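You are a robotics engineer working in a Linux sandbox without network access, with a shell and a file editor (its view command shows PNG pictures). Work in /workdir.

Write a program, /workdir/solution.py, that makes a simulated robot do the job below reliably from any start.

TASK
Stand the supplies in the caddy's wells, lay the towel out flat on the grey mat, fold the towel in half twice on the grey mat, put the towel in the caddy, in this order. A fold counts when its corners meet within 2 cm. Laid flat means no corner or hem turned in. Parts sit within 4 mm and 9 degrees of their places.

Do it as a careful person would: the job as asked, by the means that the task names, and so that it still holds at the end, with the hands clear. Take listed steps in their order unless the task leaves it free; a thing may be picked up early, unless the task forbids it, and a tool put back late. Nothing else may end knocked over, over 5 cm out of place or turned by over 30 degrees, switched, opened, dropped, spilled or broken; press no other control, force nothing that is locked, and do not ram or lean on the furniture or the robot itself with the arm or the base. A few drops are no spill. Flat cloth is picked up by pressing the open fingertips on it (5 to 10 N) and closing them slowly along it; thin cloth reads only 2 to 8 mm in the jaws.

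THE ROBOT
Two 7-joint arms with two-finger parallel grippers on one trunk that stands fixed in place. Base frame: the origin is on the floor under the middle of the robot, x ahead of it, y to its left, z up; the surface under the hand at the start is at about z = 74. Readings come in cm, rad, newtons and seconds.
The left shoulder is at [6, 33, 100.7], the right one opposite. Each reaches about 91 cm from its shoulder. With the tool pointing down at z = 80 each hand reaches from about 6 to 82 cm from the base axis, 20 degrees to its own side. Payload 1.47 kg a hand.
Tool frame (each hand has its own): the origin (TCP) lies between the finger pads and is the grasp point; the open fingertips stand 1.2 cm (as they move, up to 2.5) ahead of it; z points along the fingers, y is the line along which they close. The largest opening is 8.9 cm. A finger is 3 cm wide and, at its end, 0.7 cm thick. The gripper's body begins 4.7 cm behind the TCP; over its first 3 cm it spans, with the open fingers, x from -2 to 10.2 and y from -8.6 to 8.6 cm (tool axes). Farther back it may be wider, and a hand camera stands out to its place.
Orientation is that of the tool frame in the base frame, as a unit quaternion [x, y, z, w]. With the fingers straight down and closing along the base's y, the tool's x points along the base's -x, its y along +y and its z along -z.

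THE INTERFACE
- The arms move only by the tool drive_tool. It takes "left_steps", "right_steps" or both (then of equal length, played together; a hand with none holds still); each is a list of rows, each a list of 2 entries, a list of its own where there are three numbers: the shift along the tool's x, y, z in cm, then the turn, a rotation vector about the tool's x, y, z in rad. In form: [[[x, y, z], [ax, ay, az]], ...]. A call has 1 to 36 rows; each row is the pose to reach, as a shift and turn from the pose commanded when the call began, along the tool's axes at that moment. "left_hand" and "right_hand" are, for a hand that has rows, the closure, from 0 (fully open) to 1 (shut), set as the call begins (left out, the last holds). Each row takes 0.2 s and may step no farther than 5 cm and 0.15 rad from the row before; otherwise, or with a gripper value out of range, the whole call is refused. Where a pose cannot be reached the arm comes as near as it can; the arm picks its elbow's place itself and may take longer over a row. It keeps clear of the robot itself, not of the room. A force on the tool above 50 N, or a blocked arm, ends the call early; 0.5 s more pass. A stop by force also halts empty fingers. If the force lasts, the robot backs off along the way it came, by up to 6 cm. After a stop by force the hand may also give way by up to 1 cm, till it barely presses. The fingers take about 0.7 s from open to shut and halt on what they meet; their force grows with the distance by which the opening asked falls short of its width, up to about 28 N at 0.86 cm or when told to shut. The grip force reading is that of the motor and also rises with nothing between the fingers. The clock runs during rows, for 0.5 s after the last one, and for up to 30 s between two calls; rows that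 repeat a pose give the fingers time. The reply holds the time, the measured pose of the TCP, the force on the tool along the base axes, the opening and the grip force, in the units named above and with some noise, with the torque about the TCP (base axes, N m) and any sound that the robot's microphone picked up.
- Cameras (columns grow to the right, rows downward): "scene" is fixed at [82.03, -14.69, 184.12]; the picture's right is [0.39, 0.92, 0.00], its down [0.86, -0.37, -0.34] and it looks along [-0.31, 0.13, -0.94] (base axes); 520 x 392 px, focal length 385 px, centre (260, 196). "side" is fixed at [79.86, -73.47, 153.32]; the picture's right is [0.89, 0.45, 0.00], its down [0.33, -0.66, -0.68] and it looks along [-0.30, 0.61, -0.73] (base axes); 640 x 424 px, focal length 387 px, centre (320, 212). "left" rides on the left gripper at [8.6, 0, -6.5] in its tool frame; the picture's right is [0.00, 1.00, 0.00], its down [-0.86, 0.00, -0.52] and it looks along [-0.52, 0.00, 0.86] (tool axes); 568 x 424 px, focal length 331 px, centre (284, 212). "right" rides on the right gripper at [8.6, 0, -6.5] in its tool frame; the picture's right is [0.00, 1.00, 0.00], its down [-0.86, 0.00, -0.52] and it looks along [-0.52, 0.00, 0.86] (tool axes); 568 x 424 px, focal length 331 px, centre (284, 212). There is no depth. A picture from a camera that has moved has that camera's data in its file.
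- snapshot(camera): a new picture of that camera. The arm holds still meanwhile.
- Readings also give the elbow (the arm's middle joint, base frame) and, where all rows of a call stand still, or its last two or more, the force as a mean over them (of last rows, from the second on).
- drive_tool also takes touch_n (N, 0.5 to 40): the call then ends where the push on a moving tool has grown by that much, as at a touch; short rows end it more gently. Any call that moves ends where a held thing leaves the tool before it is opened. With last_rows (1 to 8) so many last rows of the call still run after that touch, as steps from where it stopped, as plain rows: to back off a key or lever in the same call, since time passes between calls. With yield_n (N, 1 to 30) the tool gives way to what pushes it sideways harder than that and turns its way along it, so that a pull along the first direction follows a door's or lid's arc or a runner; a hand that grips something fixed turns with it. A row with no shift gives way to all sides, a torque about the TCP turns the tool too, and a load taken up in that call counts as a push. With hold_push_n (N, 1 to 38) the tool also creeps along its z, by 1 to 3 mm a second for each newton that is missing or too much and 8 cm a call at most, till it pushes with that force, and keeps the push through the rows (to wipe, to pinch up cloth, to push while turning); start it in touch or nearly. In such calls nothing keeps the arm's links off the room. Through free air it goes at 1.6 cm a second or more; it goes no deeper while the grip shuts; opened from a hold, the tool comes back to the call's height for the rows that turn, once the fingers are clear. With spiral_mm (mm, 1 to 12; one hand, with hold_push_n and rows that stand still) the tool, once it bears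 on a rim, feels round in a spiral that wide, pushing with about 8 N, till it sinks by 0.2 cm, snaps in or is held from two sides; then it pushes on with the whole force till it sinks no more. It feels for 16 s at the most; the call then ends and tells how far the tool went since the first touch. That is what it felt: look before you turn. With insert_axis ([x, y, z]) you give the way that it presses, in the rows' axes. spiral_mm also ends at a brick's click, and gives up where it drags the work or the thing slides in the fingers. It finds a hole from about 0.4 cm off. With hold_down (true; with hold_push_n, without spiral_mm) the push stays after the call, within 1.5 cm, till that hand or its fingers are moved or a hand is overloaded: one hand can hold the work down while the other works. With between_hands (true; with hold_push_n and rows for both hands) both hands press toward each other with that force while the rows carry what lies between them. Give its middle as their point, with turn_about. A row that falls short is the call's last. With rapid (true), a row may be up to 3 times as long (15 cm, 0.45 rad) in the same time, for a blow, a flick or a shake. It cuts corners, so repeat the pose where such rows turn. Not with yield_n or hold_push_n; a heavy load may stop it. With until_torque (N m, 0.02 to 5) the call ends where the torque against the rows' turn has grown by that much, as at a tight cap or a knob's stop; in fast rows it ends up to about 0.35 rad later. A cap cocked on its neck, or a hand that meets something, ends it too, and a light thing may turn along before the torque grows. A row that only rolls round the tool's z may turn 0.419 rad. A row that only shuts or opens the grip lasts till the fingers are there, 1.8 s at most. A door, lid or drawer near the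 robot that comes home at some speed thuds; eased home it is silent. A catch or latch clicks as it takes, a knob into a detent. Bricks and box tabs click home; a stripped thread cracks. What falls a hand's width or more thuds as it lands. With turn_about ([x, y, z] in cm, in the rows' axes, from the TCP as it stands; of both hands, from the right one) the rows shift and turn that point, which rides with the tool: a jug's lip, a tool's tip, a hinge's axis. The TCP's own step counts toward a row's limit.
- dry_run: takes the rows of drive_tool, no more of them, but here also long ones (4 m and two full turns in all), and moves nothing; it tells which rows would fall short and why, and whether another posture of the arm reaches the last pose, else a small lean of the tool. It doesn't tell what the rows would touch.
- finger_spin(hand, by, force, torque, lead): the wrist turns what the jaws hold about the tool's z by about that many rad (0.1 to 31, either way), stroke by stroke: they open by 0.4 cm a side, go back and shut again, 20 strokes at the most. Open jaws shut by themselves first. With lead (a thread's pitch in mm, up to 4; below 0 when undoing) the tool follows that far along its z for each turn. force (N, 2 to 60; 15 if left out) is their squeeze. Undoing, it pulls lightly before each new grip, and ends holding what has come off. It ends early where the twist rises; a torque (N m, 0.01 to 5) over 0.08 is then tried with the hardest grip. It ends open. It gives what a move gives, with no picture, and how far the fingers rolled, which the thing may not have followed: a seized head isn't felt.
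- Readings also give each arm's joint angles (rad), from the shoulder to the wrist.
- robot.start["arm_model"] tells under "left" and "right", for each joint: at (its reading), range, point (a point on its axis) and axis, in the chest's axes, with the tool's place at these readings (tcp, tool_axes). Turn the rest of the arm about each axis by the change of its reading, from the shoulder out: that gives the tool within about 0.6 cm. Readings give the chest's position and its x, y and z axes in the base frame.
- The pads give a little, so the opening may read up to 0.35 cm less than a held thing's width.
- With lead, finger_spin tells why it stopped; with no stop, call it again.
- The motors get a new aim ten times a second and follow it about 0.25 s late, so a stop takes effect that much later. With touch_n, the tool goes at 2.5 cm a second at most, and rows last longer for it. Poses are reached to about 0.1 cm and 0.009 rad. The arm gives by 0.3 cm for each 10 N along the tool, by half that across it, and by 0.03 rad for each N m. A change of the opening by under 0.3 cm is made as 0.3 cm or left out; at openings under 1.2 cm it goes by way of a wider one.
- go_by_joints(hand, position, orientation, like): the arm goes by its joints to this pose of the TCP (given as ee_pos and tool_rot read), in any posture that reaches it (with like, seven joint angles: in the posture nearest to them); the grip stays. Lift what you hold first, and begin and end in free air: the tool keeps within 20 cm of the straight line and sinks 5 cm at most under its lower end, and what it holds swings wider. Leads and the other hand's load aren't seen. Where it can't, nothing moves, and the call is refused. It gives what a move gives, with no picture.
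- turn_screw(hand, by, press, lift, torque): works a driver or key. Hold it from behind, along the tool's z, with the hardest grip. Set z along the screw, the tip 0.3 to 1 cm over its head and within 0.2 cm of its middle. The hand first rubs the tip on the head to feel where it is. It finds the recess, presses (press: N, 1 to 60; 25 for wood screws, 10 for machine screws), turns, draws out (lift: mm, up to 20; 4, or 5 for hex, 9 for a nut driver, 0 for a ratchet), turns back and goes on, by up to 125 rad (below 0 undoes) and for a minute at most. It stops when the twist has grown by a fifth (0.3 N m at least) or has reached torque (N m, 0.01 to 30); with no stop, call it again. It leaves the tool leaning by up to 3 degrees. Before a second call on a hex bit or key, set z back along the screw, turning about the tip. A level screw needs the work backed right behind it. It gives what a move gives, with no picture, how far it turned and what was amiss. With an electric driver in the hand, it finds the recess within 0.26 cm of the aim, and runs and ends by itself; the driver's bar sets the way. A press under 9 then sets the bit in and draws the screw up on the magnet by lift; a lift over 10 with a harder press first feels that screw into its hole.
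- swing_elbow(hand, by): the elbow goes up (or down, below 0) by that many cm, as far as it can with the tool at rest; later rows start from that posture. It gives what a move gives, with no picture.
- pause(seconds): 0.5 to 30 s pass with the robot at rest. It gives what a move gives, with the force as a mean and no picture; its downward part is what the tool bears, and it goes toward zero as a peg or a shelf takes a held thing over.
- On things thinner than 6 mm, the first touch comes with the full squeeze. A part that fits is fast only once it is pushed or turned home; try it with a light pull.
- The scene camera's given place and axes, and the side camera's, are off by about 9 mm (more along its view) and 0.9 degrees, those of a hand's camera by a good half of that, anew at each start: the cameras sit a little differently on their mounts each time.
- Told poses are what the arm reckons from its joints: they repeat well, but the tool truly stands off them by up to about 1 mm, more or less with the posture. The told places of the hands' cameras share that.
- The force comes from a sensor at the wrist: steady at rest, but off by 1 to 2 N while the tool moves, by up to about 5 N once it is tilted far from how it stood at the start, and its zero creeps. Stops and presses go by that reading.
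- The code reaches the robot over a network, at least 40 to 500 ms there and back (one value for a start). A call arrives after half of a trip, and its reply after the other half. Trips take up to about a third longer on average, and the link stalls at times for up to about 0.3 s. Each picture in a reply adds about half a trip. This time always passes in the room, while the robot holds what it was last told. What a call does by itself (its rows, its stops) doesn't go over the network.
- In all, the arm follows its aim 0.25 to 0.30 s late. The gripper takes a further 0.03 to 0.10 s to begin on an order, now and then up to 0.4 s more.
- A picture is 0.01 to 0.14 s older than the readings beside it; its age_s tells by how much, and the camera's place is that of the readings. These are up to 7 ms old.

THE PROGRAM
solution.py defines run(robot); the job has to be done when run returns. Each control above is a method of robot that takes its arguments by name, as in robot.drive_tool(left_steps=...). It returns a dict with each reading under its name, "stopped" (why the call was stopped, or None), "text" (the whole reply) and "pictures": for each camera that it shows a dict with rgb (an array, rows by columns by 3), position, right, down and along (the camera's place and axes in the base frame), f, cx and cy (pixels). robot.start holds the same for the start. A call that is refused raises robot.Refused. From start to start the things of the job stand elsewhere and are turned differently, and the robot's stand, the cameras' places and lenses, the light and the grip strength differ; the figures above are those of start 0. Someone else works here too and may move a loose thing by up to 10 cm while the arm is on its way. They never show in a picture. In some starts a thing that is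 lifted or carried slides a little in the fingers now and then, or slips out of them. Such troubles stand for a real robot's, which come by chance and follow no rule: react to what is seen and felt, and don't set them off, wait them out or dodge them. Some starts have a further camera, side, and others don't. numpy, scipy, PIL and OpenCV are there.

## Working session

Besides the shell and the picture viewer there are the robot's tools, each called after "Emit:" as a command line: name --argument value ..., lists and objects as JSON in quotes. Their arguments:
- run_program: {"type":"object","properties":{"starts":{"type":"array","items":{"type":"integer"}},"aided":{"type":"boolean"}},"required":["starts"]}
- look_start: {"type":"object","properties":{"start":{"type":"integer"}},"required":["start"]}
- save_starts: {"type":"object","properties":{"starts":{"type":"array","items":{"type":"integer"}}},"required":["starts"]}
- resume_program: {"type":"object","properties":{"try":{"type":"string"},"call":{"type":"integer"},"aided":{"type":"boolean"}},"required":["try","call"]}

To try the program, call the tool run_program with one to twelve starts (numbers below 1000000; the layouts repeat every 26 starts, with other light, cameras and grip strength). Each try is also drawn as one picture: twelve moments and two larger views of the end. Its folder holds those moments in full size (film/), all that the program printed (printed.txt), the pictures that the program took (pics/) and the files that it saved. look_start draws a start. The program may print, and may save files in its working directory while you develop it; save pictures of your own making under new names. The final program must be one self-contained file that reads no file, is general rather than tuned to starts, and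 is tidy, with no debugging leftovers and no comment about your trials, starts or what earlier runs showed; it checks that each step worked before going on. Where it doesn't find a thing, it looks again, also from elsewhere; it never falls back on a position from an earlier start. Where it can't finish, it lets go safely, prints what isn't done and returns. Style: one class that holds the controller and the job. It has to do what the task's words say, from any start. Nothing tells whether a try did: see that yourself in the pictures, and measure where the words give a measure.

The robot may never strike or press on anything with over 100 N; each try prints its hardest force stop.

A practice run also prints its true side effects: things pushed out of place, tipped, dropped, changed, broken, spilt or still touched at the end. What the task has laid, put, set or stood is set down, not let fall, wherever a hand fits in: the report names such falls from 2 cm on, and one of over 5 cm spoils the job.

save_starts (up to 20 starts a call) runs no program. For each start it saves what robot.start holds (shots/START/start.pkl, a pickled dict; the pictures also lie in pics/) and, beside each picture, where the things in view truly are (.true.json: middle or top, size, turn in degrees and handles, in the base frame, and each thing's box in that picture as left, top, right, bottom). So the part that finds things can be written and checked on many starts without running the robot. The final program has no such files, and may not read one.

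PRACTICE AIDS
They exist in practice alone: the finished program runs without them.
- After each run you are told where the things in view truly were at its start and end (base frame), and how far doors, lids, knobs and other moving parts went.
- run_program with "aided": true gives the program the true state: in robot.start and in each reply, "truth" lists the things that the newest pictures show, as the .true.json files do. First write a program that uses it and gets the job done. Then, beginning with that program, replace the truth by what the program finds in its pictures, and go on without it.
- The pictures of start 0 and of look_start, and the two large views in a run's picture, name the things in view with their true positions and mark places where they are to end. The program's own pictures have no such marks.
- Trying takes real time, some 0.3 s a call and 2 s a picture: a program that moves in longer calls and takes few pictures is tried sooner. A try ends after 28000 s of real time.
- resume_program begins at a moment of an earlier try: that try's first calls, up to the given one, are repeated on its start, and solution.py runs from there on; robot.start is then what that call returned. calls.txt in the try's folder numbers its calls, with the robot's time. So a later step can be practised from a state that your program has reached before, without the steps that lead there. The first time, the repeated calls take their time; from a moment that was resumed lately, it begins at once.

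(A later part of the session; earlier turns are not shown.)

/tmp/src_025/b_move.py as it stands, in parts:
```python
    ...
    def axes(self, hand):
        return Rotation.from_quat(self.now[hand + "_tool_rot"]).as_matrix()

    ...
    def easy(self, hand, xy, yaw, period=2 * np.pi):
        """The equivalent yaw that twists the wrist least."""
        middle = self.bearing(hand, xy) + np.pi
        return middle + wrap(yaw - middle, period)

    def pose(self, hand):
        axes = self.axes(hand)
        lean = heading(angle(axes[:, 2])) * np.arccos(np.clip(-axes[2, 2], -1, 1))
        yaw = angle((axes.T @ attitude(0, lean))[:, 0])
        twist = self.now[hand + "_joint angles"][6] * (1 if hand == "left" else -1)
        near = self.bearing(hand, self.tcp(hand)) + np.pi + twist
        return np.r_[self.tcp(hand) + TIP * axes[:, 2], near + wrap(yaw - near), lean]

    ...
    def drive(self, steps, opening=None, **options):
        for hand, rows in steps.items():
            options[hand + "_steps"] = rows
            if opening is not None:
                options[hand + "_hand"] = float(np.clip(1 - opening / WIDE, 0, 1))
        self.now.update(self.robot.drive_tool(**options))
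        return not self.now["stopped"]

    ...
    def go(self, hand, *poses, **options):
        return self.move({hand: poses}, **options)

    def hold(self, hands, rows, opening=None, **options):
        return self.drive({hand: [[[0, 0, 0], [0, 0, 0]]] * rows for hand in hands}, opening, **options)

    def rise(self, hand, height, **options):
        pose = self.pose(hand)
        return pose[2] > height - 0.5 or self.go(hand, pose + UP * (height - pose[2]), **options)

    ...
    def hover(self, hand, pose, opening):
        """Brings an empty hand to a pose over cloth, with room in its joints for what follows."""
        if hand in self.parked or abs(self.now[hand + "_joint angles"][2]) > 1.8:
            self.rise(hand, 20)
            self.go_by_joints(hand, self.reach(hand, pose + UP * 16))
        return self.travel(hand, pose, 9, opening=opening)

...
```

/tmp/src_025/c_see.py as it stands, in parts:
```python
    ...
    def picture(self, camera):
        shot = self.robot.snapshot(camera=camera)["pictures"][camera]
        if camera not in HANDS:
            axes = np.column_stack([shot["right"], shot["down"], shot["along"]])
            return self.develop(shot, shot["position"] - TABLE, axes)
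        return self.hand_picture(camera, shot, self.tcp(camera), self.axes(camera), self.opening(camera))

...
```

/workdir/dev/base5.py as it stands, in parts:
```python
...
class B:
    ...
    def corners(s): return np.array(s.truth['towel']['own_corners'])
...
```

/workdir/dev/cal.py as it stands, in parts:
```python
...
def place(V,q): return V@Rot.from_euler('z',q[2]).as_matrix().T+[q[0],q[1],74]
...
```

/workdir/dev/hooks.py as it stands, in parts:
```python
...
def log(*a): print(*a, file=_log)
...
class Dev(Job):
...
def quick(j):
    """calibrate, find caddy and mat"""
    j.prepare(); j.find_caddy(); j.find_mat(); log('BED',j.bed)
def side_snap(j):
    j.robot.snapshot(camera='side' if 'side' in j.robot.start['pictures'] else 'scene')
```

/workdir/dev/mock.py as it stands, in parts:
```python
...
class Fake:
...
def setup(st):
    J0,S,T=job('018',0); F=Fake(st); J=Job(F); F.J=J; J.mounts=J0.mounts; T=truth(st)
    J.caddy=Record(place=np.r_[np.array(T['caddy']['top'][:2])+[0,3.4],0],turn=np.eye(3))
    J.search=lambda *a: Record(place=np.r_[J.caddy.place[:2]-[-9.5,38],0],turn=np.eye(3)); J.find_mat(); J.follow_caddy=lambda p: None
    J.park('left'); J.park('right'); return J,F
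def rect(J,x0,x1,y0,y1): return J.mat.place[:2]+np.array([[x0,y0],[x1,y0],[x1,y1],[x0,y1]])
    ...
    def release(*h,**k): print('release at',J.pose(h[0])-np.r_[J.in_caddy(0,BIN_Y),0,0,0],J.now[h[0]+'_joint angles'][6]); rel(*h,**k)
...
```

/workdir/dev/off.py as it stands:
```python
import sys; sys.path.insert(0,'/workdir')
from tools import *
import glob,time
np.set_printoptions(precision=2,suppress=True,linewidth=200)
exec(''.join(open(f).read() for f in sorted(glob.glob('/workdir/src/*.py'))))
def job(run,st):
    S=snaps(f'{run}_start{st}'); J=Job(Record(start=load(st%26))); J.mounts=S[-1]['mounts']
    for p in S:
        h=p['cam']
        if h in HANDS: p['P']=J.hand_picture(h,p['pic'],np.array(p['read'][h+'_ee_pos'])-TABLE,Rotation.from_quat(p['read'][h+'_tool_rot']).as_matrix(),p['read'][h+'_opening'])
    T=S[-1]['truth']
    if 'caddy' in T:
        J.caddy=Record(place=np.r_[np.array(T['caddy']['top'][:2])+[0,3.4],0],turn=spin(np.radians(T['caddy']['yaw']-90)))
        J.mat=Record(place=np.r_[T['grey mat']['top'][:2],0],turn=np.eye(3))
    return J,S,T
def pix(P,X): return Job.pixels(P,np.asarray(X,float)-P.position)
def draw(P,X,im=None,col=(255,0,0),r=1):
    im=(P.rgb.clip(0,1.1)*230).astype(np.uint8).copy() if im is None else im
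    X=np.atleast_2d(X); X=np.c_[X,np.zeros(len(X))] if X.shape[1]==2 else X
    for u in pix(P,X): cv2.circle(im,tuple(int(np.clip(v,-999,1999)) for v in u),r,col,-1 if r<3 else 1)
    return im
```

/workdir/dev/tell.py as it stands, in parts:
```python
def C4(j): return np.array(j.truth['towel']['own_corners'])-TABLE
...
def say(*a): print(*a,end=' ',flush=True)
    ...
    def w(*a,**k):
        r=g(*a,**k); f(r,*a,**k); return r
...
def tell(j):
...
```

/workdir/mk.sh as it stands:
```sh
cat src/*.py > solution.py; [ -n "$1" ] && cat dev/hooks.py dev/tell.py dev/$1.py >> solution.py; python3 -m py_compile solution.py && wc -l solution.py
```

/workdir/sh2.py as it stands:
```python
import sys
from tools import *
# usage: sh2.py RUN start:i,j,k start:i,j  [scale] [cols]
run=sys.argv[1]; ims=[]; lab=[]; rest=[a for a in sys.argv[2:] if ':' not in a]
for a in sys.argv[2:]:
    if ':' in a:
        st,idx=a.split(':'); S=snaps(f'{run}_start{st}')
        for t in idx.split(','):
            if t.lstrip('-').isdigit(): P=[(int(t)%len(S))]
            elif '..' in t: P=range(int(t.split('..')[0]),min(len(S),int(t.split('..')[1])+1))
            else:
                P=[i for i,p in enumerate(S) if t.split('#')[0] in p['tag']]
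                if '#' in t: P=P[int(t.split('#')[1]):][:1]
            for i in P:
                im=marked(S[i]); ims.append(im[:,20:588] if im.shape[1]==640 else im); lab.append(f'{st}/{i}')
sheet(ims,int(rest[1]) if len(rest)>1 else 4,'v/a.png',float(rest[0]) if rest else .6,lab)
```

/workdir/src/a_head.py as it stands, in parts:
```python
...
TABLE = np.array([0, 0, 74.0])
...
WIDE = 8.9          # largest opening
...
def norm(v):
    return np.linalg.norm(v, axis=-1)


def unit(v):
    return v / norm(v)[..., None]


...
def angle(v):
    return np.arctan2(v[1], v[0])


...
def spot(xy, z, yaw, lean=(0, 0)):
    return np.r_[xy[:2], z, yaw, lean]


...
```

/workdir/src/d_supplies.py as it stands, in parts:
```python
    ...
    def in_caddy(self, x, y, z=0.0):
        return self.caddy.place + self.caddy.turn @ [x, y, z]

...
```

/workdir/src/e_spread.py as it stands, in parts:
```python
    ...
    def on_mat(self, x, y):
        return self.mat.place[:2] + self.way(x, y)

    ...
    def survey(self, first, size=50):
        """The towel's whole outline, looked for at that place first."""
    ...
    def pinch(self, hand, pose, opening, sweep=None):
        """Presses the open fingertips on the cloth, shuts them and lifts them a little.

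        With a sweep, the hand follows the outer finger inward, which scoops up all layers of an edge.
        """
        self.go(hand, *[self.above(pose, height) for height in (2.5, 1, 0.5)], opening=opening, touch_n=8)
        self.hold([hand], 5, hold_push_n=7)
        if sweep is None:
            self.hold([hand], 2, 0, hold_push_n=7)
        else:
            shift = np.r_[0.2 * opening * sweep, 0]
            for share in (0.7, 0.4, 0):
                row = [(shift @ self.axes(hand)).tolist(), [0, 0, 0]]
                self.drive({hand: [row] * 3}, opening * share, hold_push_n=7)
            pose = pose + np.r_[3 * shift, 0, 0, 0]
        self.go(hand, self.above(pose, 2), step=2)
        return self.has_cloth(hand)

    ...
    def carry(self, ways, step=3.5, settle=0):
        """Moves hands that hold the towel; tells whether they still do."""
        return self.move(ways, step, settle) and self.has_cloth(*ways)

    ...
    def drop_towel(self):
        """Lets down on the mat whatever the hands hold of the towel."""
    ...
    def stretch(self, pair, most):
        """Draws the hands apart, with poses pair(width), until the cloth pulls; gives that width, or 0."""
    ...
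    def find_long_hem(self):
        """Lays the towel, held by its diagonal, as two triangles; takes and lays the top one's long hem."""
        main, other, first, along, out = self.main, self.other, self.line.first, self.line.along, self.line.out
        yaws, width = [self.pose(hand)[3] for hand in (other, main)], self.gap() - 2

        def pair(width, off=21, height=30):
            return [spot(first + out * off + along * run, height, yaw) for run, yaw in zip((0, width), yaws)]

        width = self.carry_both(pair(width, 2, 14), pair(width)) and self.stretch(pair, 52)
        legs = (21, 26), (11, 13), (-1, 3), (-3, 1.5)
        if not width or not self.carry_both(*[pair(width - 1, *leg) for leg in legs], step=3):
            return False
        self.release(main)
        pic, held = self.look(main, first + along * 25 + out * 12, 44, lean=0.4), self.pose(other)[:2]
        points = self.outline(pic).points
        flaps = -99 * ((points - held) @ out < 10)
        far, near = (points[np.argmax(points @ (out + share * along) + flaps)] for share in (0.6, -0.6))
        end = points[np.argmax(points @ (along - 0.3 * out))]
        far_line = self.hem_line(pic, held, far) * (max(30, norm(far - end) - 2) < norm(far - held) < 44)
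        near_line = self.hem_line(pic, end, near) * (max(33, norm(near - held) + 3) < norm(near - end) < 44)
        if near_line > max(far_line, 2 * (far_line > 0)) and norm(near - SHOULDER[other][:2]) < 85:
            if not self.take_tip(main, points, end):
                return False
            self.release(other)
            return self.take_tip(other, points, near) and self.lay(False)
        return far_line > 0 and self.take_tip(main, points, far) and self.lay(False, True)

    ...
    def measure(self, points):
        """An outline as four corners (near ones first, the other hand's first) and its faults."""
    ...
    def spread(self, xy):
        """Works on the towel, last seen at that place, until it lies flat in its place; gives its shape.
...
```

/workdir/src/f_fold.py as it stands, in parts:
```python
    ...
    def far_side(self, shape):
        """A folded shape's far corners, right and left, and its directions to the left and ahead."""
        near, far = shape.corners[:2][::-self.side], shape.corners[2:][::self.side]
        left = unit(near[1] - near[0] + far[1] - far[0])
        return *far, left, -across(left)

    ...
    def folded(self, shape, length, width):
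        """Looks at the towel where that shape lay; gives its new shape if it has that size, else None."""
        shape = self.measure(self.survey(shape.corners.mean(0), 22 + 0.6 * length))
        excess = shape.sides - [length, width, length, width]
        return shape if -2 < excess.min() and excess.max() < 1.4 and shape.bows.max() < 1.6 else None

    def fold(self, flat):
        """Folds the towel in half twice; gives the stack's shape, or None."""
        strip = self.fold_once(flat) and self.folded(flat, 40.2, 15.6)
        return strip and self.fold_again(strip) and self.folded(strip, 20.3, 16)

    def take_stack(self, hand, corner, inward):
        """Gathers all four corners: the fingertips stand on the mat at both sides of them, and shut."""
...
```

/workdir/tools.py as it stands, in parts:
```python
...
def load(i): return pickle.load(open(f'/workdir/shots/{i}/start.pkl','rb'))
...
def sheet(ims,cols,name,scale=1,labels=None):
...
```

View /workdir/v/a.png

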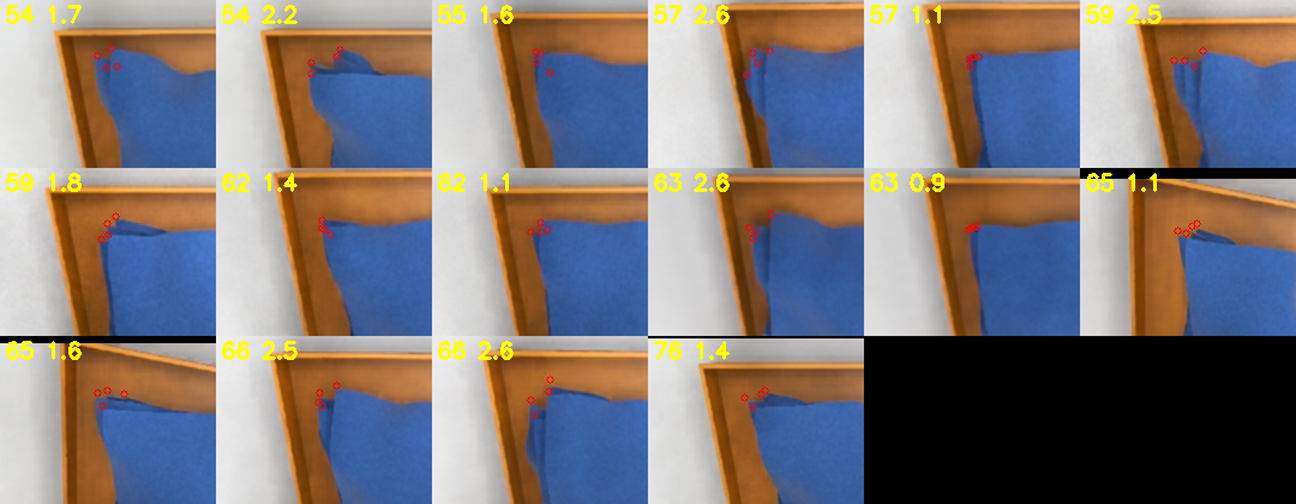

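```bash
cd /workdir && grep -n -B9 -A3 'limit' runs/026_start83/log.txt | cut -c1-300; echo; grep -n -B7 '<stretch 0' runs/026_start95/log.txt | cut -c1-200 | head -34; for s in 88 79; do grep -A16 '>folded' runs/026_start$s/log.txt | grep -B6 '<folded None' | grep -oE 'sides=.*area=[0-9]+'; done;  grep -A12 '>folded' runs/025_start55/log.txt | grep -B6 '<folded None' | grep -oE 'sides=.*area=[0-9]+'
```

```text
226-    >hover right [ 34.01 -30.53   7.57   2.33   0.07   0.07] 4.00
227-      drive r n=11 t=186 o=4.00>4.0 [ 33.93 -30.58   7.61   2.33   0.07   0.06] F [ 0.1 -0.4  0.3] q [ 0.2 -0.5 -0.1  2.9 -0.   0.6  0.9] 
228-    <hover True
229-    >spot_corner right [ 33.8  -30.73] [-0.72 -0.69] 7 1
230-      SNAP 20 right take_corner/spot_corner wall=516 [-15.4 -16.4   0.6  16.2 -18.3   0.5  15.8  20.8   0.8 -10.4   9.4   0.9] 0.87
231-    <spot_corner [ 33.35 -30.81]
232-    >pinch right [ 34.07 -30.12   0.57   2.33   0.07   0.07] 4.00 None
233-      drive r n=4 t=190 o=4.00>4.0 [ 34.08 -30.17   1.05   2.33   0.07   0.07] F [0.  0.3 0.2] q [ 0.2 -0.2 -0.2  3.   0.1  0.3  0.8] touch_n 
234-      drive r n=5 t=191 o=None>4.03 [ 34.17 -30.04   0.18   2.33   0.07   0.07] F [-4.   0.9 11. ] q [ 0.3 -0.2 -0.2  3.   0.1  0.3  0.8] hold_push_n 
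235:      drive r n=2 t=192 o=0>0.29 [ 34.4  -30.05   0.38   2.34   0.08   0.07] F [ 1.1 -0.2  2.9] q [ 0.3 -0.2 -0.2  3.   0.1  0.3  0.8] hold_push_n stopped in row 1 (right hand): the force on the tool passed its limit at 50 N (the readings are from after the
236-      drive r n=2 t=193 o=None>0.29 [ 33.84 -30.24   2.41   2.33   0.06   0.07] F [ 0.3  0.2 -0.1] q [ 0.2 -0.3 -0.2  3.   0.   0.4  0.8] 
237-    <pinch True
238-   <take_corner True

143-    drive l n=2 t=118 o=None>0.23 [81.28 26.83 30.    2.17  0.45 -0.03] F [-0.2 -0.5 -0.8] q [-0.   0.7  0.2  1.  -0.1  1.  -0.8] 
144-    drive r n=2 t=119 o=None>0.23 [47.36 -6.98 29.93  5.36 -0.01  0.  ] F [ 0.5  0.6 -0.2] q [ 0.5  0.   0.   1.7  0.   1.4 -1.7] 
145-    drive l n=2 t=119 o=None>0.23 [82.2  27.77 30.05  2.18  0.48 -0.04] F [-0.3 -0.6 -0.8] q [-0.   0.7  0.2  1.  -0.1  1.  -0.8] 
146-    drive r n=2 t=120 o=None>0.23 [47.36 -6.92 30.04  5.36  0.01  0.  ] F [ 0.6  0.6 -0.2] q [ 0.5  0.   0.   1.7 -0.   1.4 -1.7] 
147-    drive l n=2 t=120 o=None>0.23 [83.1  28.5  29.96  2.18  0.52 -0.03] F [-0.7 -0.4 -0.7] q [-0.   0.7  0.2  1.  -0.2  0.9 -0.8] 
148-    drive r n=2 t=121 o=None>0.23 [47.37 -6.9  30.03  5.36 -0.   -0.  ] F [0.9 1.2 0. ] q [ 0.5  0.   0.   1.7 -0.   1.4 -1.7] 
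149-    drive l n=2 t=121 o=None>0.23 [83.85 29.39 30.04  2.18  0.53 -0.02] F [-0.8 -0.9 -0.7] q [-0.1  0.7  0.2  1.  -0.2  0.9 -0.9] 
150:  <stretch 0
--
259-    drive l n=2 t=235 o=None>0.23 [80.95 26.49 29.98  2.27  0.43 -0.04] F [ 0.  -0.1 -0.8] q [-0.1  0.7  0.4  1.  -0.3  1.1 -0.7] 
260-    drive r n=2 t=236 o=None>0.2 [47.36 -6.91 29.99  5.33  0.    0.01] F [ 0.6  0.9 -0.3] q [ 0.7  0.  -0.1  1.7  0.   1.4 -1.6] 
261-    drive l n=2 t=236 o=None>0.23 [81.83 27.39 30.    2.27  0.47 -0.03] F [-0.1 -0.2 -0.8] q [-0.1  0.7  0.4  1.  -0.3  1.  -0.7] 
262-    drive r n=2 t=237 o=None>0.2 [47.35 -6.92 29.99  5.32  0.   -0.01] F [ 0.7  0.9 -0.2] q [ 0.7  0.  -0.1  1.7 -0.   1.4 -1.6] 
263-    drive l n=2 t=237 o=None>0.23 [82.7  28.16 30.02  2.27  0.5  -0.03] F [-0.1 -0.5 -0.9] q [-0.1  0.7  0.4  1.  -0.3  1.  -0.7] 
264-    drive r n=2 t=238 o=None>0.2 [47.44 -6.98 29.98  5.32 -0.    0.  ] F [ 0.9  1.3 -0.1] q [ 0.7  0.  -0.1  1.7  0.   1.4 -1.6] 
265-    drive l n=2 t=238 o=None>0.23 [83.52 29.02 29.99  2.27  0.52 -0.03] F [-0.6 -0.1 -0.8] q [-0.2  0.7  0.4  1.  -0.3  0.9 -0.7] 
266:  <stretch 0
--
377-    drive l n=2 t=357 o=None>0.23 [80.98 26.44 30.02  2.36  0.44 -0.04] F [-0.3 -0.1 -0.6] q [-0.2  0.7  0.5  1.  -0.4  1.1 -0.5] 
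378-    drive r n=2 t=358 o=None>0.29 [47.31 -6.97 30.    5.47 -0.01  0.  ] F [ 0.8  0.8 -0.2] q [ 0.7  0.  -0.2  1.7  0.   1.4 -1.8] 
379-    drive l n=2 t=358 o=None>0.23 [81.75 27.35 29.99  2.36  0.46 -0.03] F [-0.3 -0.2 -0.7] q [-0.2  0.7  0.5  1.  -0.4  1.1 -0.6] 
380-    drive r n=2 t=359 o=None>0.29 [47.35 -6.91 29.95  5.46 -0.   -0.  ] F [ 0.7  0.6 -0.4] q [ 0.7  0.  -0.2  1.7  0.   1.4 -1.8] 
381-    drive l n=2 t=359 o=None>0.23 [82.67 28.06 30.03  2.36  0.49 -0.04] F [-0.8 -0.2 -1. ] q [-0.2  0.7  0.5  1.  -0.4  1.  -0.6] 
382-    drive r n=2 t=360 o=None>0.29 [47.36 -6.9  29.96  5.46 -0.   -0.  ] F [ 1.   1.  -0.3] q [ 0.7  0.  -0.2  1.7  0.   1.4 -1.8] 
383-    drive l n=2 t=360 o=None>0.23 [83.44 29.   30.03  2.37  0.53 -0.02] F [-1.3 -0.3 -0.6] q [-0.2  0.7  0.4  1.  -0.4  0.9 -0.6] 
384:  <stretch 0
```

```bash
cd /workdir && python3 - <<'E'
from tools import *
s=load(0); m=s['arm_model']['right']
print([ (j['range']) for j in (m['joints'] if 'joints' in m else m) if isinstance(j,dict)] or m)
import re
rows=[]
for f in glob.glob('runs/02[056]_start*/log.txt'):
    for l in open(f):
        if 'hold_push' in l and 'n=5' in l:
            v=re.findall(r'\[([^\]]*)\]',l); p,F,q=[np.array(x.split(),float) for x in v[:3]]
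            rows.append((q[3],q[5],F[2],p[0],p[1],p[3],'limit' in l))
r=np.array(rows); 
for lo,hi in ((0,2),(2,2.5),(2.5,2.75),(2.75,2.85),(2.85,2.95),(2.95,3.2)):
    k=(r[:,0]>lo)&(r[:,0]<=hi); print(lo,hi,k.sum(),np.percentile(r[k,2],[0,10,50,90,100]).round(1) if k.any() else '')
print(r[r[:,0]>2.95].round(1))
E
grep -h 'limit' runs/0[12]*_start*/log.txt | cut -c1-150; grep -h -B12 '<stretch' runs/02[56]_start*/log.txt | grep -oE '<stretch [0-9.]+' | awk '{print int($2+.5)}' | sort -n | uniq -c | tr '\n' ';'; grep -h -B3 '<folded None' runs/02[56]_start*/log.txt | grep -oE 'sides=.*area=[0-9]+'
```

```text
{'at': [0.75992, -0.23457, -0.08639, 2.01027, -0.02042, 1.36537, -2.46179], 'range': [[-3.05433, 3.05433], [-2.02458, 2.05949], [-3.05433, 3.05433], [-0.05236, 3.15905], [-3.05433, 3.05433], [-1.65806, 3.10669], [-3.05433, 3.05433]], 'point': [[6.0, -33.0, 0.0], [6.0, -33.0, 0.0], [1.06, -37.69, 28.5], [5.06, -34.52, 29.71], [32.46, -12.56, 30.3], [32.46, -12.56, 30.3], [38.37, -7.78, 20.6]], 'axis': [[0.0, 0.0, 1.0], [-0.6888, 0.7249, 0.0], [-0.1685, -0.1601, 0.9726], [-0.6254, 0.78, 0.0201], [0.7612, 0.6155, -0.2043], [-0.6288, 0.7776, 0.0], [-0.0002, -0.0001, -1.0]], 'slides': [False, False, False, False, False, False, False], 'tcp': [38.37, -7.79, 5.62], 'tool_axes': [[-1.0, -0.0001, 0.0002], [-0.0001, 1.0, -0.0001], [-0.0002, -0.0001, -1.0]]}
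0 2 438 [-1.7  4.5  6.4  7.9 10.3]
2 2.5 185 [ 0.1  5.   7.8  9.6 11.4]
2.5 2.75 28 [ 4.9  7.2  9.5 10.4 12.4]
2.75 2.85 33 [ 1.4  5.   8.9 12.8 17.8]
2.85 2.95 29 [ 1.3  4.3  8.7 13.4 17.5]
2.95 3.2 63 [ 4.3  5.4  9.4 12.  13.3]
[[  3.1   0.2   9.9  31.6  32.    1.6   0. ]
 [  3.    0.2   9.6  33.6  31.6   1.6   0. ]
 [  3.1   0.2  12.7  31.8  32.4   1.6   0. ]
 [  3.    0.2  10.9  33.7 -40.3   1.6   0. ]
 [  3.    0.3  10.8  33.9 -40.8   1.6   0. ]
 [  3.    0.2   6.9  34.  -42.8   1.6   0. ]
 [  3.    0.2   7.4  34.5 -40.4   1.6   0. ]
 [  3.1   0.2   6.5  32.5  31.9   1.6   0. ]
 [  3.    0.2   9.4  34.4  33.6   4.6   0. ]
 [  3.    0.3  11.   34.2 -30.    2.3   0. ]
 [  3.    0.2   9.   34.1 -33.9   1.6   0. ]
 [  3.1   0.3   8.2  31.2 -36.4   1.5   0. ]
 [  3.    0.2   8.   33.1 -39.7   1.6   0. ]
 [  3.    0.3   9.   32.4 -42.7   1.6   0. ]
 [  3.    0.2   7.7  33.5 -39.8   1.6   0. ]
 [  3.    0.3   9.6  33.2  34.6   4.8   0. ]
 [  3.    0.3   9.   32.2  37.6   4.7   0. ]
 [  3.    0.2  11.7  34.6  37.8   4.7   0. ]
 [  3.1   0.2  11.2  30.5 -40.7   1.5   0. ]
 [  3.1   0.2   9.5  32.  -38.8   1.5   0. ]
 [  3.    0.2   9.3  32.8 -42.    1.6   0. ]
 [  3.    0.2  11.3  35.3 -37.3   1.5   0. ]
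 [  3.    0.2  12.3  32.1 -40.    1.6   0. ]
 [  3.    0.2  10.9  32.1 -43.6   1.6   0. ]
 [  3.    0.3   9.   32.8 -39.6   1.6   0. ]
 [  3.    0.3  10.2  32.1 -43.5   1.6   0. ]
 [  3.1   0.3   4.8  31.1 -31.9   3.9   0. ]
 [  3.1   0.3   5.3  29.6 -29.6   3.8   0. ]
 [  3.    0.3   4.8  31.7 -31.4   3.8   0. ]
 [  3.1   0.3   5.8  32.2 -32.6   4.    0. ]
 [  3.1   0.3  10.5  29.4 -33.9   4.2   0. ]
 [  3.1   0.3  10.3  31.3 -33.4   4.2   0. ]
 [  3.    0.3  12.2  31.8 -30.1   4.    0. ]
 [  3.1   0.3   4.9  31.  -30.8   3.8   0. ]
 [  3.    0.2  11.2  34.1 -37.    1.4   0. ]
 [  3.    0.2  11.8  32.6 -40.4   1.6   0. ]
 [  3.    0.2  12.1  31.9 -43.3   1.6   0. ]
 [  3.    0.2  11.7  32.6 -37.6   1.5   0. ]
 [  3.    0.2  11.8  32.9 -42.8   1.6   0. ]
 [  3.    0.2  13.3  33.6 -42.4   1.6   0. ]
 [  3.    0.3  12.7  31.6 -40.9   3.8   0. ]
 [  3.    0.2   4.9  30.8 -43.7   4.1   0. ]
 [  3.1   0.3   9.   28.1 -41.9   4.1   0. ]
 [  3.    0.2   4.4  32.  -43.8   4.2   0. ]
 [  3.    0.2   4.3  31.9 -40.6   4.1   0. ]
 [  3.    0.3   9.3  34.  -28.2   4.6   0. ]
 [  3.    0.3   7.2  32.6 -31.2   4.7   0. ]
 [  3.    0.2   8.3  32.6  21.8   1.6   0. ]
 [  3.    0.2   6.1  32.   24.4   1.6   0. ]
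 [  3.    0.2   9.   35.2 -38.1   1.4   0. ]
 [  3.    0.2   8.6  33.4 -40.9   1.6   0. ]
 [  3.    0.3   9.4  32.  -39.5   1.5   0. ]
 [  3.    0.2   8.9  33.3 -41.1   1.6   0. ]
 [  3.    0.2   9.8  31.9 -41.8   1.6   0. ]
 [  3.    0.2   9.1  34.2 -39.8   1.5   0. ]
 [  3.    0.2  11.6  32.3 -39.3   1.6   0. ]
 [  3.1   0.3  12.2  31.5 -37.2   1.5   0. ]
 [  3.    0.3  11.2  32.5 -40.2   1.6   0. ]
 [  3.    0.2  10.3  33.4 -39.2   1.6   0. ]
 [  3.    0.2  11.4  31.8 -42.    1.6   0. ]
 [  3.1   0.3   7.5  29.6  23.4   1.7   0. ]
 [  3.    0.3   7.   30.6  23.8   1.7   0. ]
 [  3.    0.2  10.   33.6 -43.    1.6   0. ]]
move right n=13 t=201.0 [ 40.97 -19.25  83.81   4.69   0.11   0.03] err [ 6.72  0.35  6.31 -0.03] F [5.8 0.1 0.4] open 2.07 [ 0.36 -0.23  0.02  2.65 -
hold left o=0 t=207.9 [28.33 -3.18 74.33] F [ 0.6 -1.4  2.9] open 0.43 stopped in row 1 (left hand): the force on the tool passed its limit at 50 N (t
hold right o=0 t=199.4 [25.34  2.3  74.36] F [0.8 1.4 2.6] open 0.24 stopped in row 1 (right hand): the force on the tool passed its limit at 50 N (th
move right n=18 t=18.1 [37.45 41.66 97.99  5.16  0.09  0.63] err [ 3.72 -2.18  8.45 -1.08] F [ 0.5  1.3 -0.2] open 8.87 [-1.78 -0.81  2.75  1.06  0.65
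move right n=22 t=19.6 [36.89 33.22 98.28  4.86  0.16  0.41] err [ 4.89 75.22 -8.72  2.05] F [-0.2  0.3  3.1] open 8.87 [-1.55 -0.65  2.47  1.31  0.55
move left n=12 t=21.3 [ 33.75  42.34 103.26   2.76  -0.01  -0.02] err [-6.49 -8.25  6.25  0.96] F [ 0.9 -0.3  0.1] open 8.87 [-0.13 -0.63 -0.15  2.33 
move left n=8 t=22.5 [ 34.73  43.1  102.48   2.87  -0.03  -0.01] err [ -9.36 -13.55  -0.17  -0.83] F [ 0.4 -0.5 -0.2] open 8.87 [-0.16 -0.57 -0.14  2.
move left n=21 t=24.2 [ 34.83  43.09 100.16   3.25  -0.02  -0.01] err [ -3.2  -11.92   6.91  -2.35] F [-3.3 -2.   0.5] open 8.93 [-0.24 -0.58 -0.07  2
move right n=17 t=14.8 [39.21 34.52 99.51  3.74  0.12  0.3 ] err [ 2.74 -2.31 -2.64 -0.56] F [-0.1  0.3  1.8] open 8.88 [-1.74 -0.89  2.44  0.81  0.62
move right n=21 t=16.7 [39.68 34.69 97.02  4.19  0.13  0.31] err [ 4.7  -3.25  5.15 -2.01] F [-2.3 -0.8 -1.7] open 8.88 [-1.73 -0.89  2.47  0.9   0.6 
 drive r n=20 t=26 o=8.90>8.87 [ 26.47 -55.57  35.75   1.84  -0.08  -0.12] F [-0.3 -0.1 -0.5] q [-1.  -0.6  0.2  2.1 -0.   1.6  0.5] stopped in row 16
 drive r n=6 t=20 o=None>8.89 [ 31.62 -52.91  37.48   2.7   -0.03  -0.1 ] F [1.3 1.9 0.5] q [-0.7 -0.5  0.1  2.  -0.1  1.6 -0.2] stopped in row 4 (rig
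 drive r n=10 t=23 o=8.90>8.89 [ 31.63 -52.52  37.72   3.05  -0.    -0.12] F [-0.5  3.1  1.2] q [-0.6 -0.6  0.   2.1 -0.1  1.6 -0.5] stopped in row 5 
 drive r n=11 t=31 o=None>8.89 [ 31.28 -52.01  37.71   1.27   0.06  -0.22] F [ 0.7  0.3 -0.8] q [-1.  -0.7  0.3  2.2  0.1  1.5  1.1] stopped in row 9 
      drive r n=2 t=452 o=0>0.28 [ 38.08 -38.81   0.34   2.4    0.07   0.08] F [0.  1.8 2.6] q [ 0.1 -0.  -0.3  2.8  0.2  0.3  0.3] hold_push_n stoppe
      drive r n=2 t=192 o=0>0.29 [ 34.4  -30.05   0.38   2.34   0.08   0.07] F [ 1.1 -0.2  2.9] q [ 0.3 -0.2 -0.2  3.   0.1  0.3  0.8] hold_push_n sto
      5 0;      1 31;      1 33;     14 34;     11 35;     21 36;     26 37;     11 38;      1 42;      2 45;      4 46;      6 47;      3 48;      8 49;     14 50;     10 51;      7 52;
```

```bash
cd /workdir && python3 - <<'E'
import re,glob,numpy as np
np.set_printoptions(precision=1,suppress=True,linewidth=200)
A=[];B=[]
for f in sorted(glob.glob('runs/02[56]_start*/log.txt')):
    s=open(f).read()
    for m in re.finditer(r'>folded.*?\} (\S+) (\S+)\n.*?<measure.*?sides=\[([^\]]*)\] bows=\[([^\]]*)\].*?area=(\S+).*?<folded (\S)',s,re.S):
        L,W=float(m[1]),float(m[2]); ex=np.array(m[3].split(),float)-[L,W,L,W]; b=np.array(m[4].split(),float)
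        (A if L>30 else B).append(np.r_[ex,b.max(),float(m[5])])
        if m[6]=='N': print(f[5:16],L,ex,b,m[5])
for X in (A,B): print(np.percentile(X,[0,10,50,90,100],axis=0))
E
python3 sh2.py 026 88:folded#1 79:folded#1 88:folded#3 85:folded#1 0.55 4
```

```text
025_start55 20.3 [-0.6  0.2  1.5  0.1] [0.1 0.4 0.7 0.3] 349.81
025_start64 20.3 [-0.5 -0.   6.4 -0.4] [0.2 0.5 3.9 0.3] 395.58
025_start76 20.3 [-0.5 -0.6  1.7  0.4] [0.3 0.3 1.4 0.4] 353.13
026_start79 20.3 [ 0.6  0.1  1.9 -0.8] [0.3 0.3 1.1 0.7] 353.62
026_start88 20.3 [0.1 0.1 1.4 0.3] [0.6 0.5 0.6 0.3] 352.32
[[ -0.9  -0.7  -0.7  -0.8   0.3 622.9]
 [ -0.3  -0.3  -0.5  -0.6   0.4 631.2]
 [  0.    0.    0.1  -0.1   0.5 637.3]
 [  0.3   0.3   0.6   0.2   0.7 641.4]
 [  0.5   0.5   0.8   0.3   0.8 643.6]]
[[ -1.4  -0.7  -0.3  -0.9   0.4 327.1]
 [ -1.   -0.3   0.1  -0.7   0.5 333.8]
 [ -0.2   0.1   0.5  -0.1   0.7 345.4]
 [  0.5   0.5   1.4   0.3   1.1 352.3]
 [  0.8   0.7   6.4   0.5   3.9 395.6]]
```

View /workdir/v/a.png

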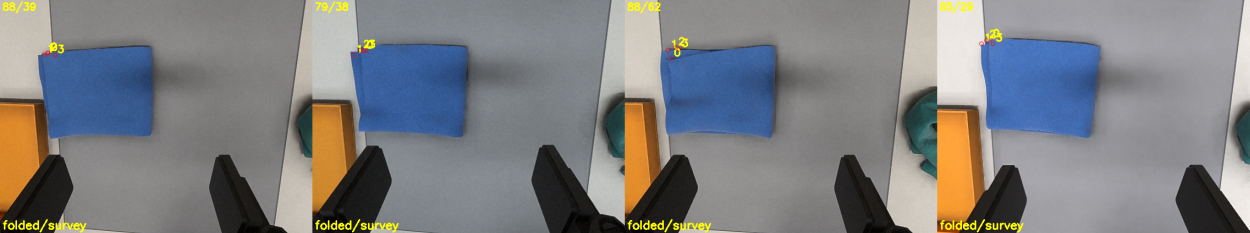

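```bash
cd /workdir && cat > dev/t18.py <<'E'
exec(open('/workdir/dev/off.py').read())
ims=[];lab=[]
for run,tag in (('025','take_stack'),('026','spot_corner')):
  for d in sorted(glob.glob(f'/workdir/runs/{run}_start*'))[:9]:
    st=int(d.split('start')[1]); J,S,T=job(run,st); n=0
    for i,p in enumerate(S):
        if p['tag'].endswith(tag) and ('folded' in S[i-1]['tag'] or 'stow/look' in S[i-1]['tag']):
            C=np.array(p['truth']['towel']['own_corners'])-TABLE; R=norm(C[:,None,:2]-C[:,:2]).max()
            if R>5: continue
            P=p['P']; im=draw(P,C,r=3); c=pix(P,C.mean(0)).astype(int); im=np.pad(im,((200,200),(200,200),(0,0))); ims.append(im[c[1]+140:c[1]+290,c[0]+100:c[0]+300]); lab.append(f'{st} {R:.1f}')
sheet(ims[:24],6,'v/a.png',1.1,lab)
E
python3 dev/t18.py
```

```text
(no output)
```

View /workdir/v/a.png

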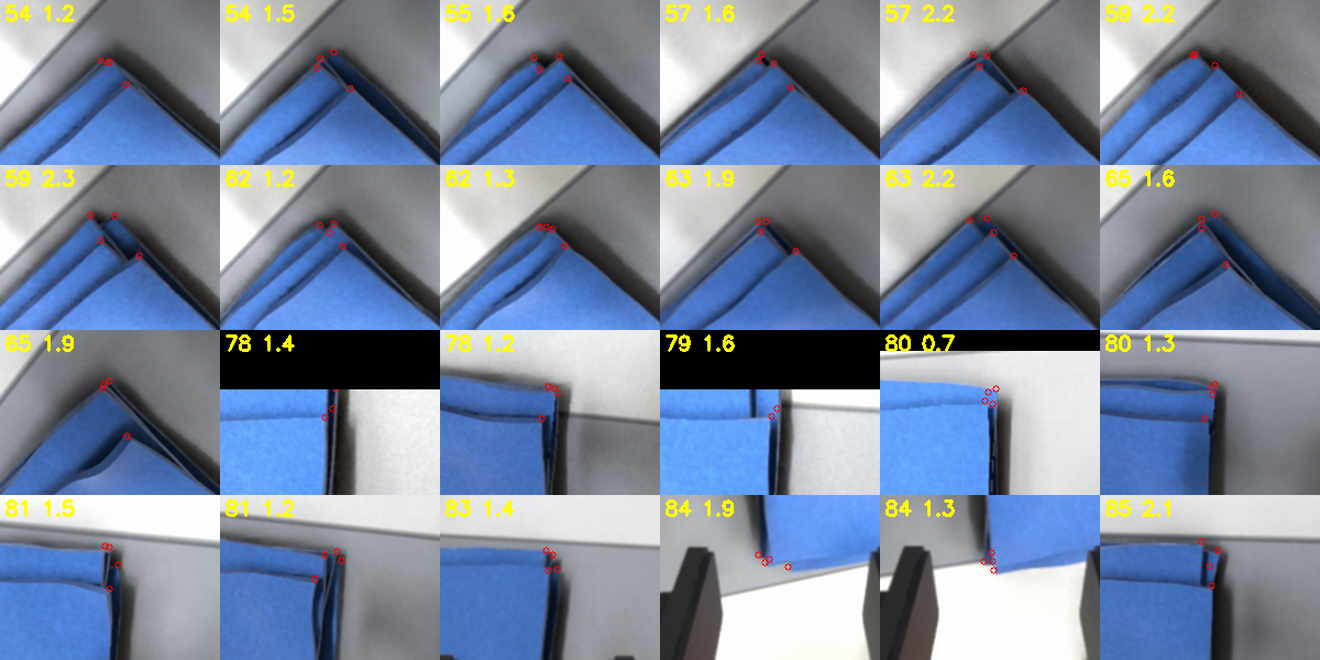

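```bash
cd /workdir && python3 - <<'E'
p='src/e_spread.py'; s=open(p).read()
s=s.replace('''        if sweep is None:
            self.hold([hand], 2, 0, hold_push_n=7)
''','''        if sweep is None:
            for share in (0.5, 0):
                self.hold([hand], 2, opening * share, hold_push_n=7)
''')
s=s.replace("self.stretch(pair, 52)","self.stretch(pair, 55)")
open(p,'w').write(s)
p='src/f_fold.py'; s=open(p).read()
s=s.replace("excess.max() < 1.4","excess.max() < 2.2")
open(p,'w').write(s)
E
cat > dev/run_stack.py <<'E'
VAR=[dict(closed=1),dict(fin='stroke'),dict(fin='pat'),dict(closed=1,drag=3),dict(fin='pat',low=3.5),dict(fin='stroke',comb=1)]
def dia(j):
    C=C4(j); D=(C[j.order[1:],:2]-C[j.order[0],:2])@np.array([[.707,-.707],[.707,.707]])
    return ' '.join(f'{x:.1f},{y:.1f}' for x,y in D)+f' z{C[:,2].max():.1f} R{norm(C[:,None,:2]-C[:,:2]).max():.1f}'
def peek(j,hand,corner,left,ahead):
    inward=-unit(left+ahead)
    j.hover(hand,spot(corner+2.5*inward,7,j.easy(hand,corner,angle(inward))),WIDE); j.picture(hand)
def nudge(j,stack,force):
    _,corner,left,ahead=j.far_side(stack); hand=j.main; inward=-unit(left+ahead)
    peek(j,hand,corner,left,ahead); C=C4(j)[j.order]
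    d=C[:3,:2].mean(0)-C[3,:2]; yaw=j.pose(hand)[3]; at=C[3,:2]+3.5*inward
    j.go(hand,spot(at,5,yaw),opening=0); j.go(hand,spot(at,3,yaw),spot(at,.5,yaw),step=1,touch_n=force); j.hold([hand],2,hold_push_n=force); z=j.pose(hand)[2]
    row=np.r_[d,0]@j.axes(hand)
    j.drive({hand:[[(row*k).tolist(),[0,0,0]] for k in (.3,.6,1,1)]},hold_push_n=force); j.rise(hand,7)
    peek(j,hand,corner,left,ahead); D=C4(j)[j.order]-C
    say(f'\n  nudge F{force} z{z:.1f} d',d.round(1),'moved',' '.join(f'{x:.1f},{y:.1f}' for x,y,z in D),'>',dia(j))
def trial(j,stack,home,closed=0,drag=0,fin=None,low=1.0,comb=0):
    _,corner,left,ahead=j.far_side(stack); hand=j.main; sg=-1 if closed else 1
    if closed: corner=stack.corners[:2][::-j.side][0]; home=home-20*left-16*ahead
    inward=-sg*unit(left+ahead); back=-sg*(.79*left+.61*ahead)
    say('\n  [','closed' if closed else 'loose',drag,low,comb,']')
    if not j.take_stack(hand,corner,inward): return False
    yaw=j.pose(hand)[3]; end=home+2.6*inward
    at=lambda r,h: spot(end+back*r,h,yaw)
    if not j.carry({hand:[spot(corner+20*inward,22,yaw),at(20+drag,30)]},3,settle=3): return False
    j.picture(hand); say('hang',dia(j)); side_snap(j)
    if not j.carry({hand:[at(20+drag,28),at(20+drag,24+.6*drag),at(14,18),at(3,low+2.5),at(0,low)]},2): return False
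    if low>2: j.release(hand,opening=5.5)
    elif comb:
        j.hold([hand],2,2.3); j.go(hand,at(-2.5,low),step=1); j.release(hand,opening=4)
    else:
        for o in (2.5,3.7): j.hold([hand],2,o)
        j.release(hand,opening=4.8)
    if fin:
        j.picture(hand); say('>',dia(j),fin)
        if fin=='pat':
            for a,b in ((6,2),(2,6),(2.6,2.6)):
                p=home-a*left-b*ahead
                j.go(hand,spot(j.pose(hand),5.5,yaw),spot(p,5.5,yaw),opening=0); j.go(hand,spot(p,4,yaw),spot(p,.6,yaw),step=1,touch_n=4); say(f'{j.pose(hand)[2]:.1f}')
        else:
            j.go(hand,spot(home+11*inward,6,yaw),spot(home+10*inward,1.9,yaw),opening=3); j.go(hand,spot(home-.5*inward,1.8,yaw),step=1.2)
        j.rise(hand,8)
    return True
def run(robot):
    j=Dev(robot); tell(j); j.cap=780
    k=int(abs(robot.start['left_ee_pos'][0]+robot.start['right_ee_pos'][1])*1000)%6
    try:
        quick(j); xy=j.in_caddy(28,-5)
        while True:
            stack=j.fold(j.spread(xy)); xy=j.on_mat(*j.bed)
            if stack:
                nudge(j,stack,(2,4)[k%2]); stack=j.measure(j.survey(stack.corners.mean(0),34)); home=j.mat.place[:2]+[j.bed[0]+14,17]
            while stack:
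                k+=1; a0=stack.corners.mean(0)
                if not trial(j,stack,home,**VAR[k%6]): say('FAIL'); break
                stack=j.measure(j.survey(home-[8,10],34)); C=C4(j)
                say('>',dia(j),f'a{stack.area:.0f}')
                if norm(C[:,None,:2]-C[:,:2]).max()>4.5 or stack.area<230: break
                if k%2: peek(j,j.main,*j.far_side(stack)[1:])
            j.drop_towel()
            if j.now['t']>500: break
    except TimeUp: say('TIME')
    except RuntimeError as e: say('ERR',e)
    print({n:j.notes.count(n) for n in set(j.notes)})
E
cat > /tmp/m2.py <<'E'
src=open('/workdir/dev/mock.py').read().split("if __name__")[0]; exec(src)
J,F=setup(0); b=J.bed[0]
F.poly=rect(J,b,b+16,0,20.3); stack=J.measure(J.survey(J.on_mat(5,10),34))
exec(open('/workdir/dev/run_stack.py').read()); say=lambda *a:print(*a,end=' '); side_snap=lambda j:0; C4=lambda j: np.array([[63,-4,0],[63,-4,1],[63,-3,1.],[62,-5,2]]); J.order=[0,1,2,3]
mv=J.carry; J.shows_cloth=lambda *a:False
J.carry=lambda w,*a,**k: (print(np.array(list(w.values())[0])[-1,:4]),mv(w,*a,**k))[1]
print(stack.corners); nudge(J,stack,2)
for v in VAR: print(trial(J,stack,np.array([61,-7.]),**v))
E
python3 /tmp/m2.py; sh mk.sh run_stack
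```

```text
[[ 47.04  -3.92]
 [ 47.05 -24.15]
 [ 62.97 -24.11]
 [ 62.95  -3.91]]

  nudge F2 z0.5 d [1.  1.3] moved 0.0,0.0 0.0,0.0 0.0,0.0 0.0,0.0 > 0.0,0.0 0.7,0.7 -1.4,0.0 z2.0 R2.2 
  [ closed 0 1.0 0 ] [59.04 -9.36 30.    0.79]
hang 0.0,0.0 0.7,0.7 -1.4,0.0 z2.0 R2.2 [ 46.85 -25.17   1.     0.79]
True

  [ loose 0 1.0 0 ] [ 46.97 -24.65  30.     3.93]
hang 0.0,0.0 0.7,0.7 -1.4,0.0 z2.0 R2.2 [59.16 -8.84  1.    3.93]
> 0.0,0.0 0.7,0.7 -1.4,0.0 z2.0 R2.2 stroke True

  [ loose 0 1.0 0 ] [ 46.97 -24.65  30.     3.93]
hang 0.0,0.0 0.7,0.7 -1.4,0.0 z2.0 R2.2 [59.16 -8.84  1.    3.93]
> 0.0,0.0 0.7,0.7 -1.4,0.0 z2.0 R2.2 pat 0.6 0.6 0.6 True

  [ closed 3 1.0 0 ] [60.87 -6.99 30.    0.79]
hang 0.0,0.0 0.7,0.7 -1.4,0.0 z2.0 R2.2 [ 46.85 -25.17   1.     0.79]
True

  [ loose 0 3.5 0 ] [ 46.97 -24.65  30.     3.93]
hang 0.0,0.0 0.7,0.7 -1.4,0.0 z2.0 R2.2 [59.16 -8.84  3.5   3.93]
> 0.0,0.0 0.7,0.7 -1.4,0.0 z2.0 R2.2 pat 0.6 0.6 0.6 True

  [ loose 0 1.0 1 ] [ 46.97 -24.65  30.     3.93]
hang 0.0,0.0 0.7,0.7 -1.4,0.0 z2.0 R2.2 [59.16 -8.84  1.    3.93]
> 0.0,0.0 0.7,0.7 -1.4,0.0 z2.0 R2.2 stroke True
1501 solution.py
```

```bash
cd /workdir; ls; ls src dev; wc -l src/* solution.py; cat mk.sh
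```

```text
__pycache__
dev
mk.sh
pics
runs
sh2.py
shots
show.py
solution.py
src
start0
tools.py
v
dev:
base0.py
base1.py
base2.py
base3.py
base4.py
base5.py
cal.py
cal2.py
cal3.py
faces.py
ftip.py
ftip2.py
hooks.py
mkres.py
mock.py
off.py
queue.txt
res_f2.py
run_fold.py
run_job.py
run_list.py
run_reach.py
run_spread.py
run_stack.py
run_sup.py
stats.py
sup0.py
sup_stats.py
t1.py
t10.py
t11.py
t12.py
t13.py
t14.py
t15.py
t16.py
t17.py
t18.py
t2.py
t3.py
t4.py
t5.py
t6.py
t7.py
t8.py
t9.py
tell.py

src:
a_head.py
b_move.py
c_see.py
d_supplies.py
e_spread.py
f_fold.py
   155 src/a_head.py
   157 src/b_move.py
   148 src/c_see.py
   335 src/d_supplies.py
   368 src/e_spread.py
   163 src/f_fold.py
  1501 solution.py
  2827 total
cat src/*.py > solution.py; [ -n "$1" ] && cat dev/hooks.py dev/tell.py dev/$1.py >> solution.py; python3 -m py_compile solution.py && wc -l solution.py
```

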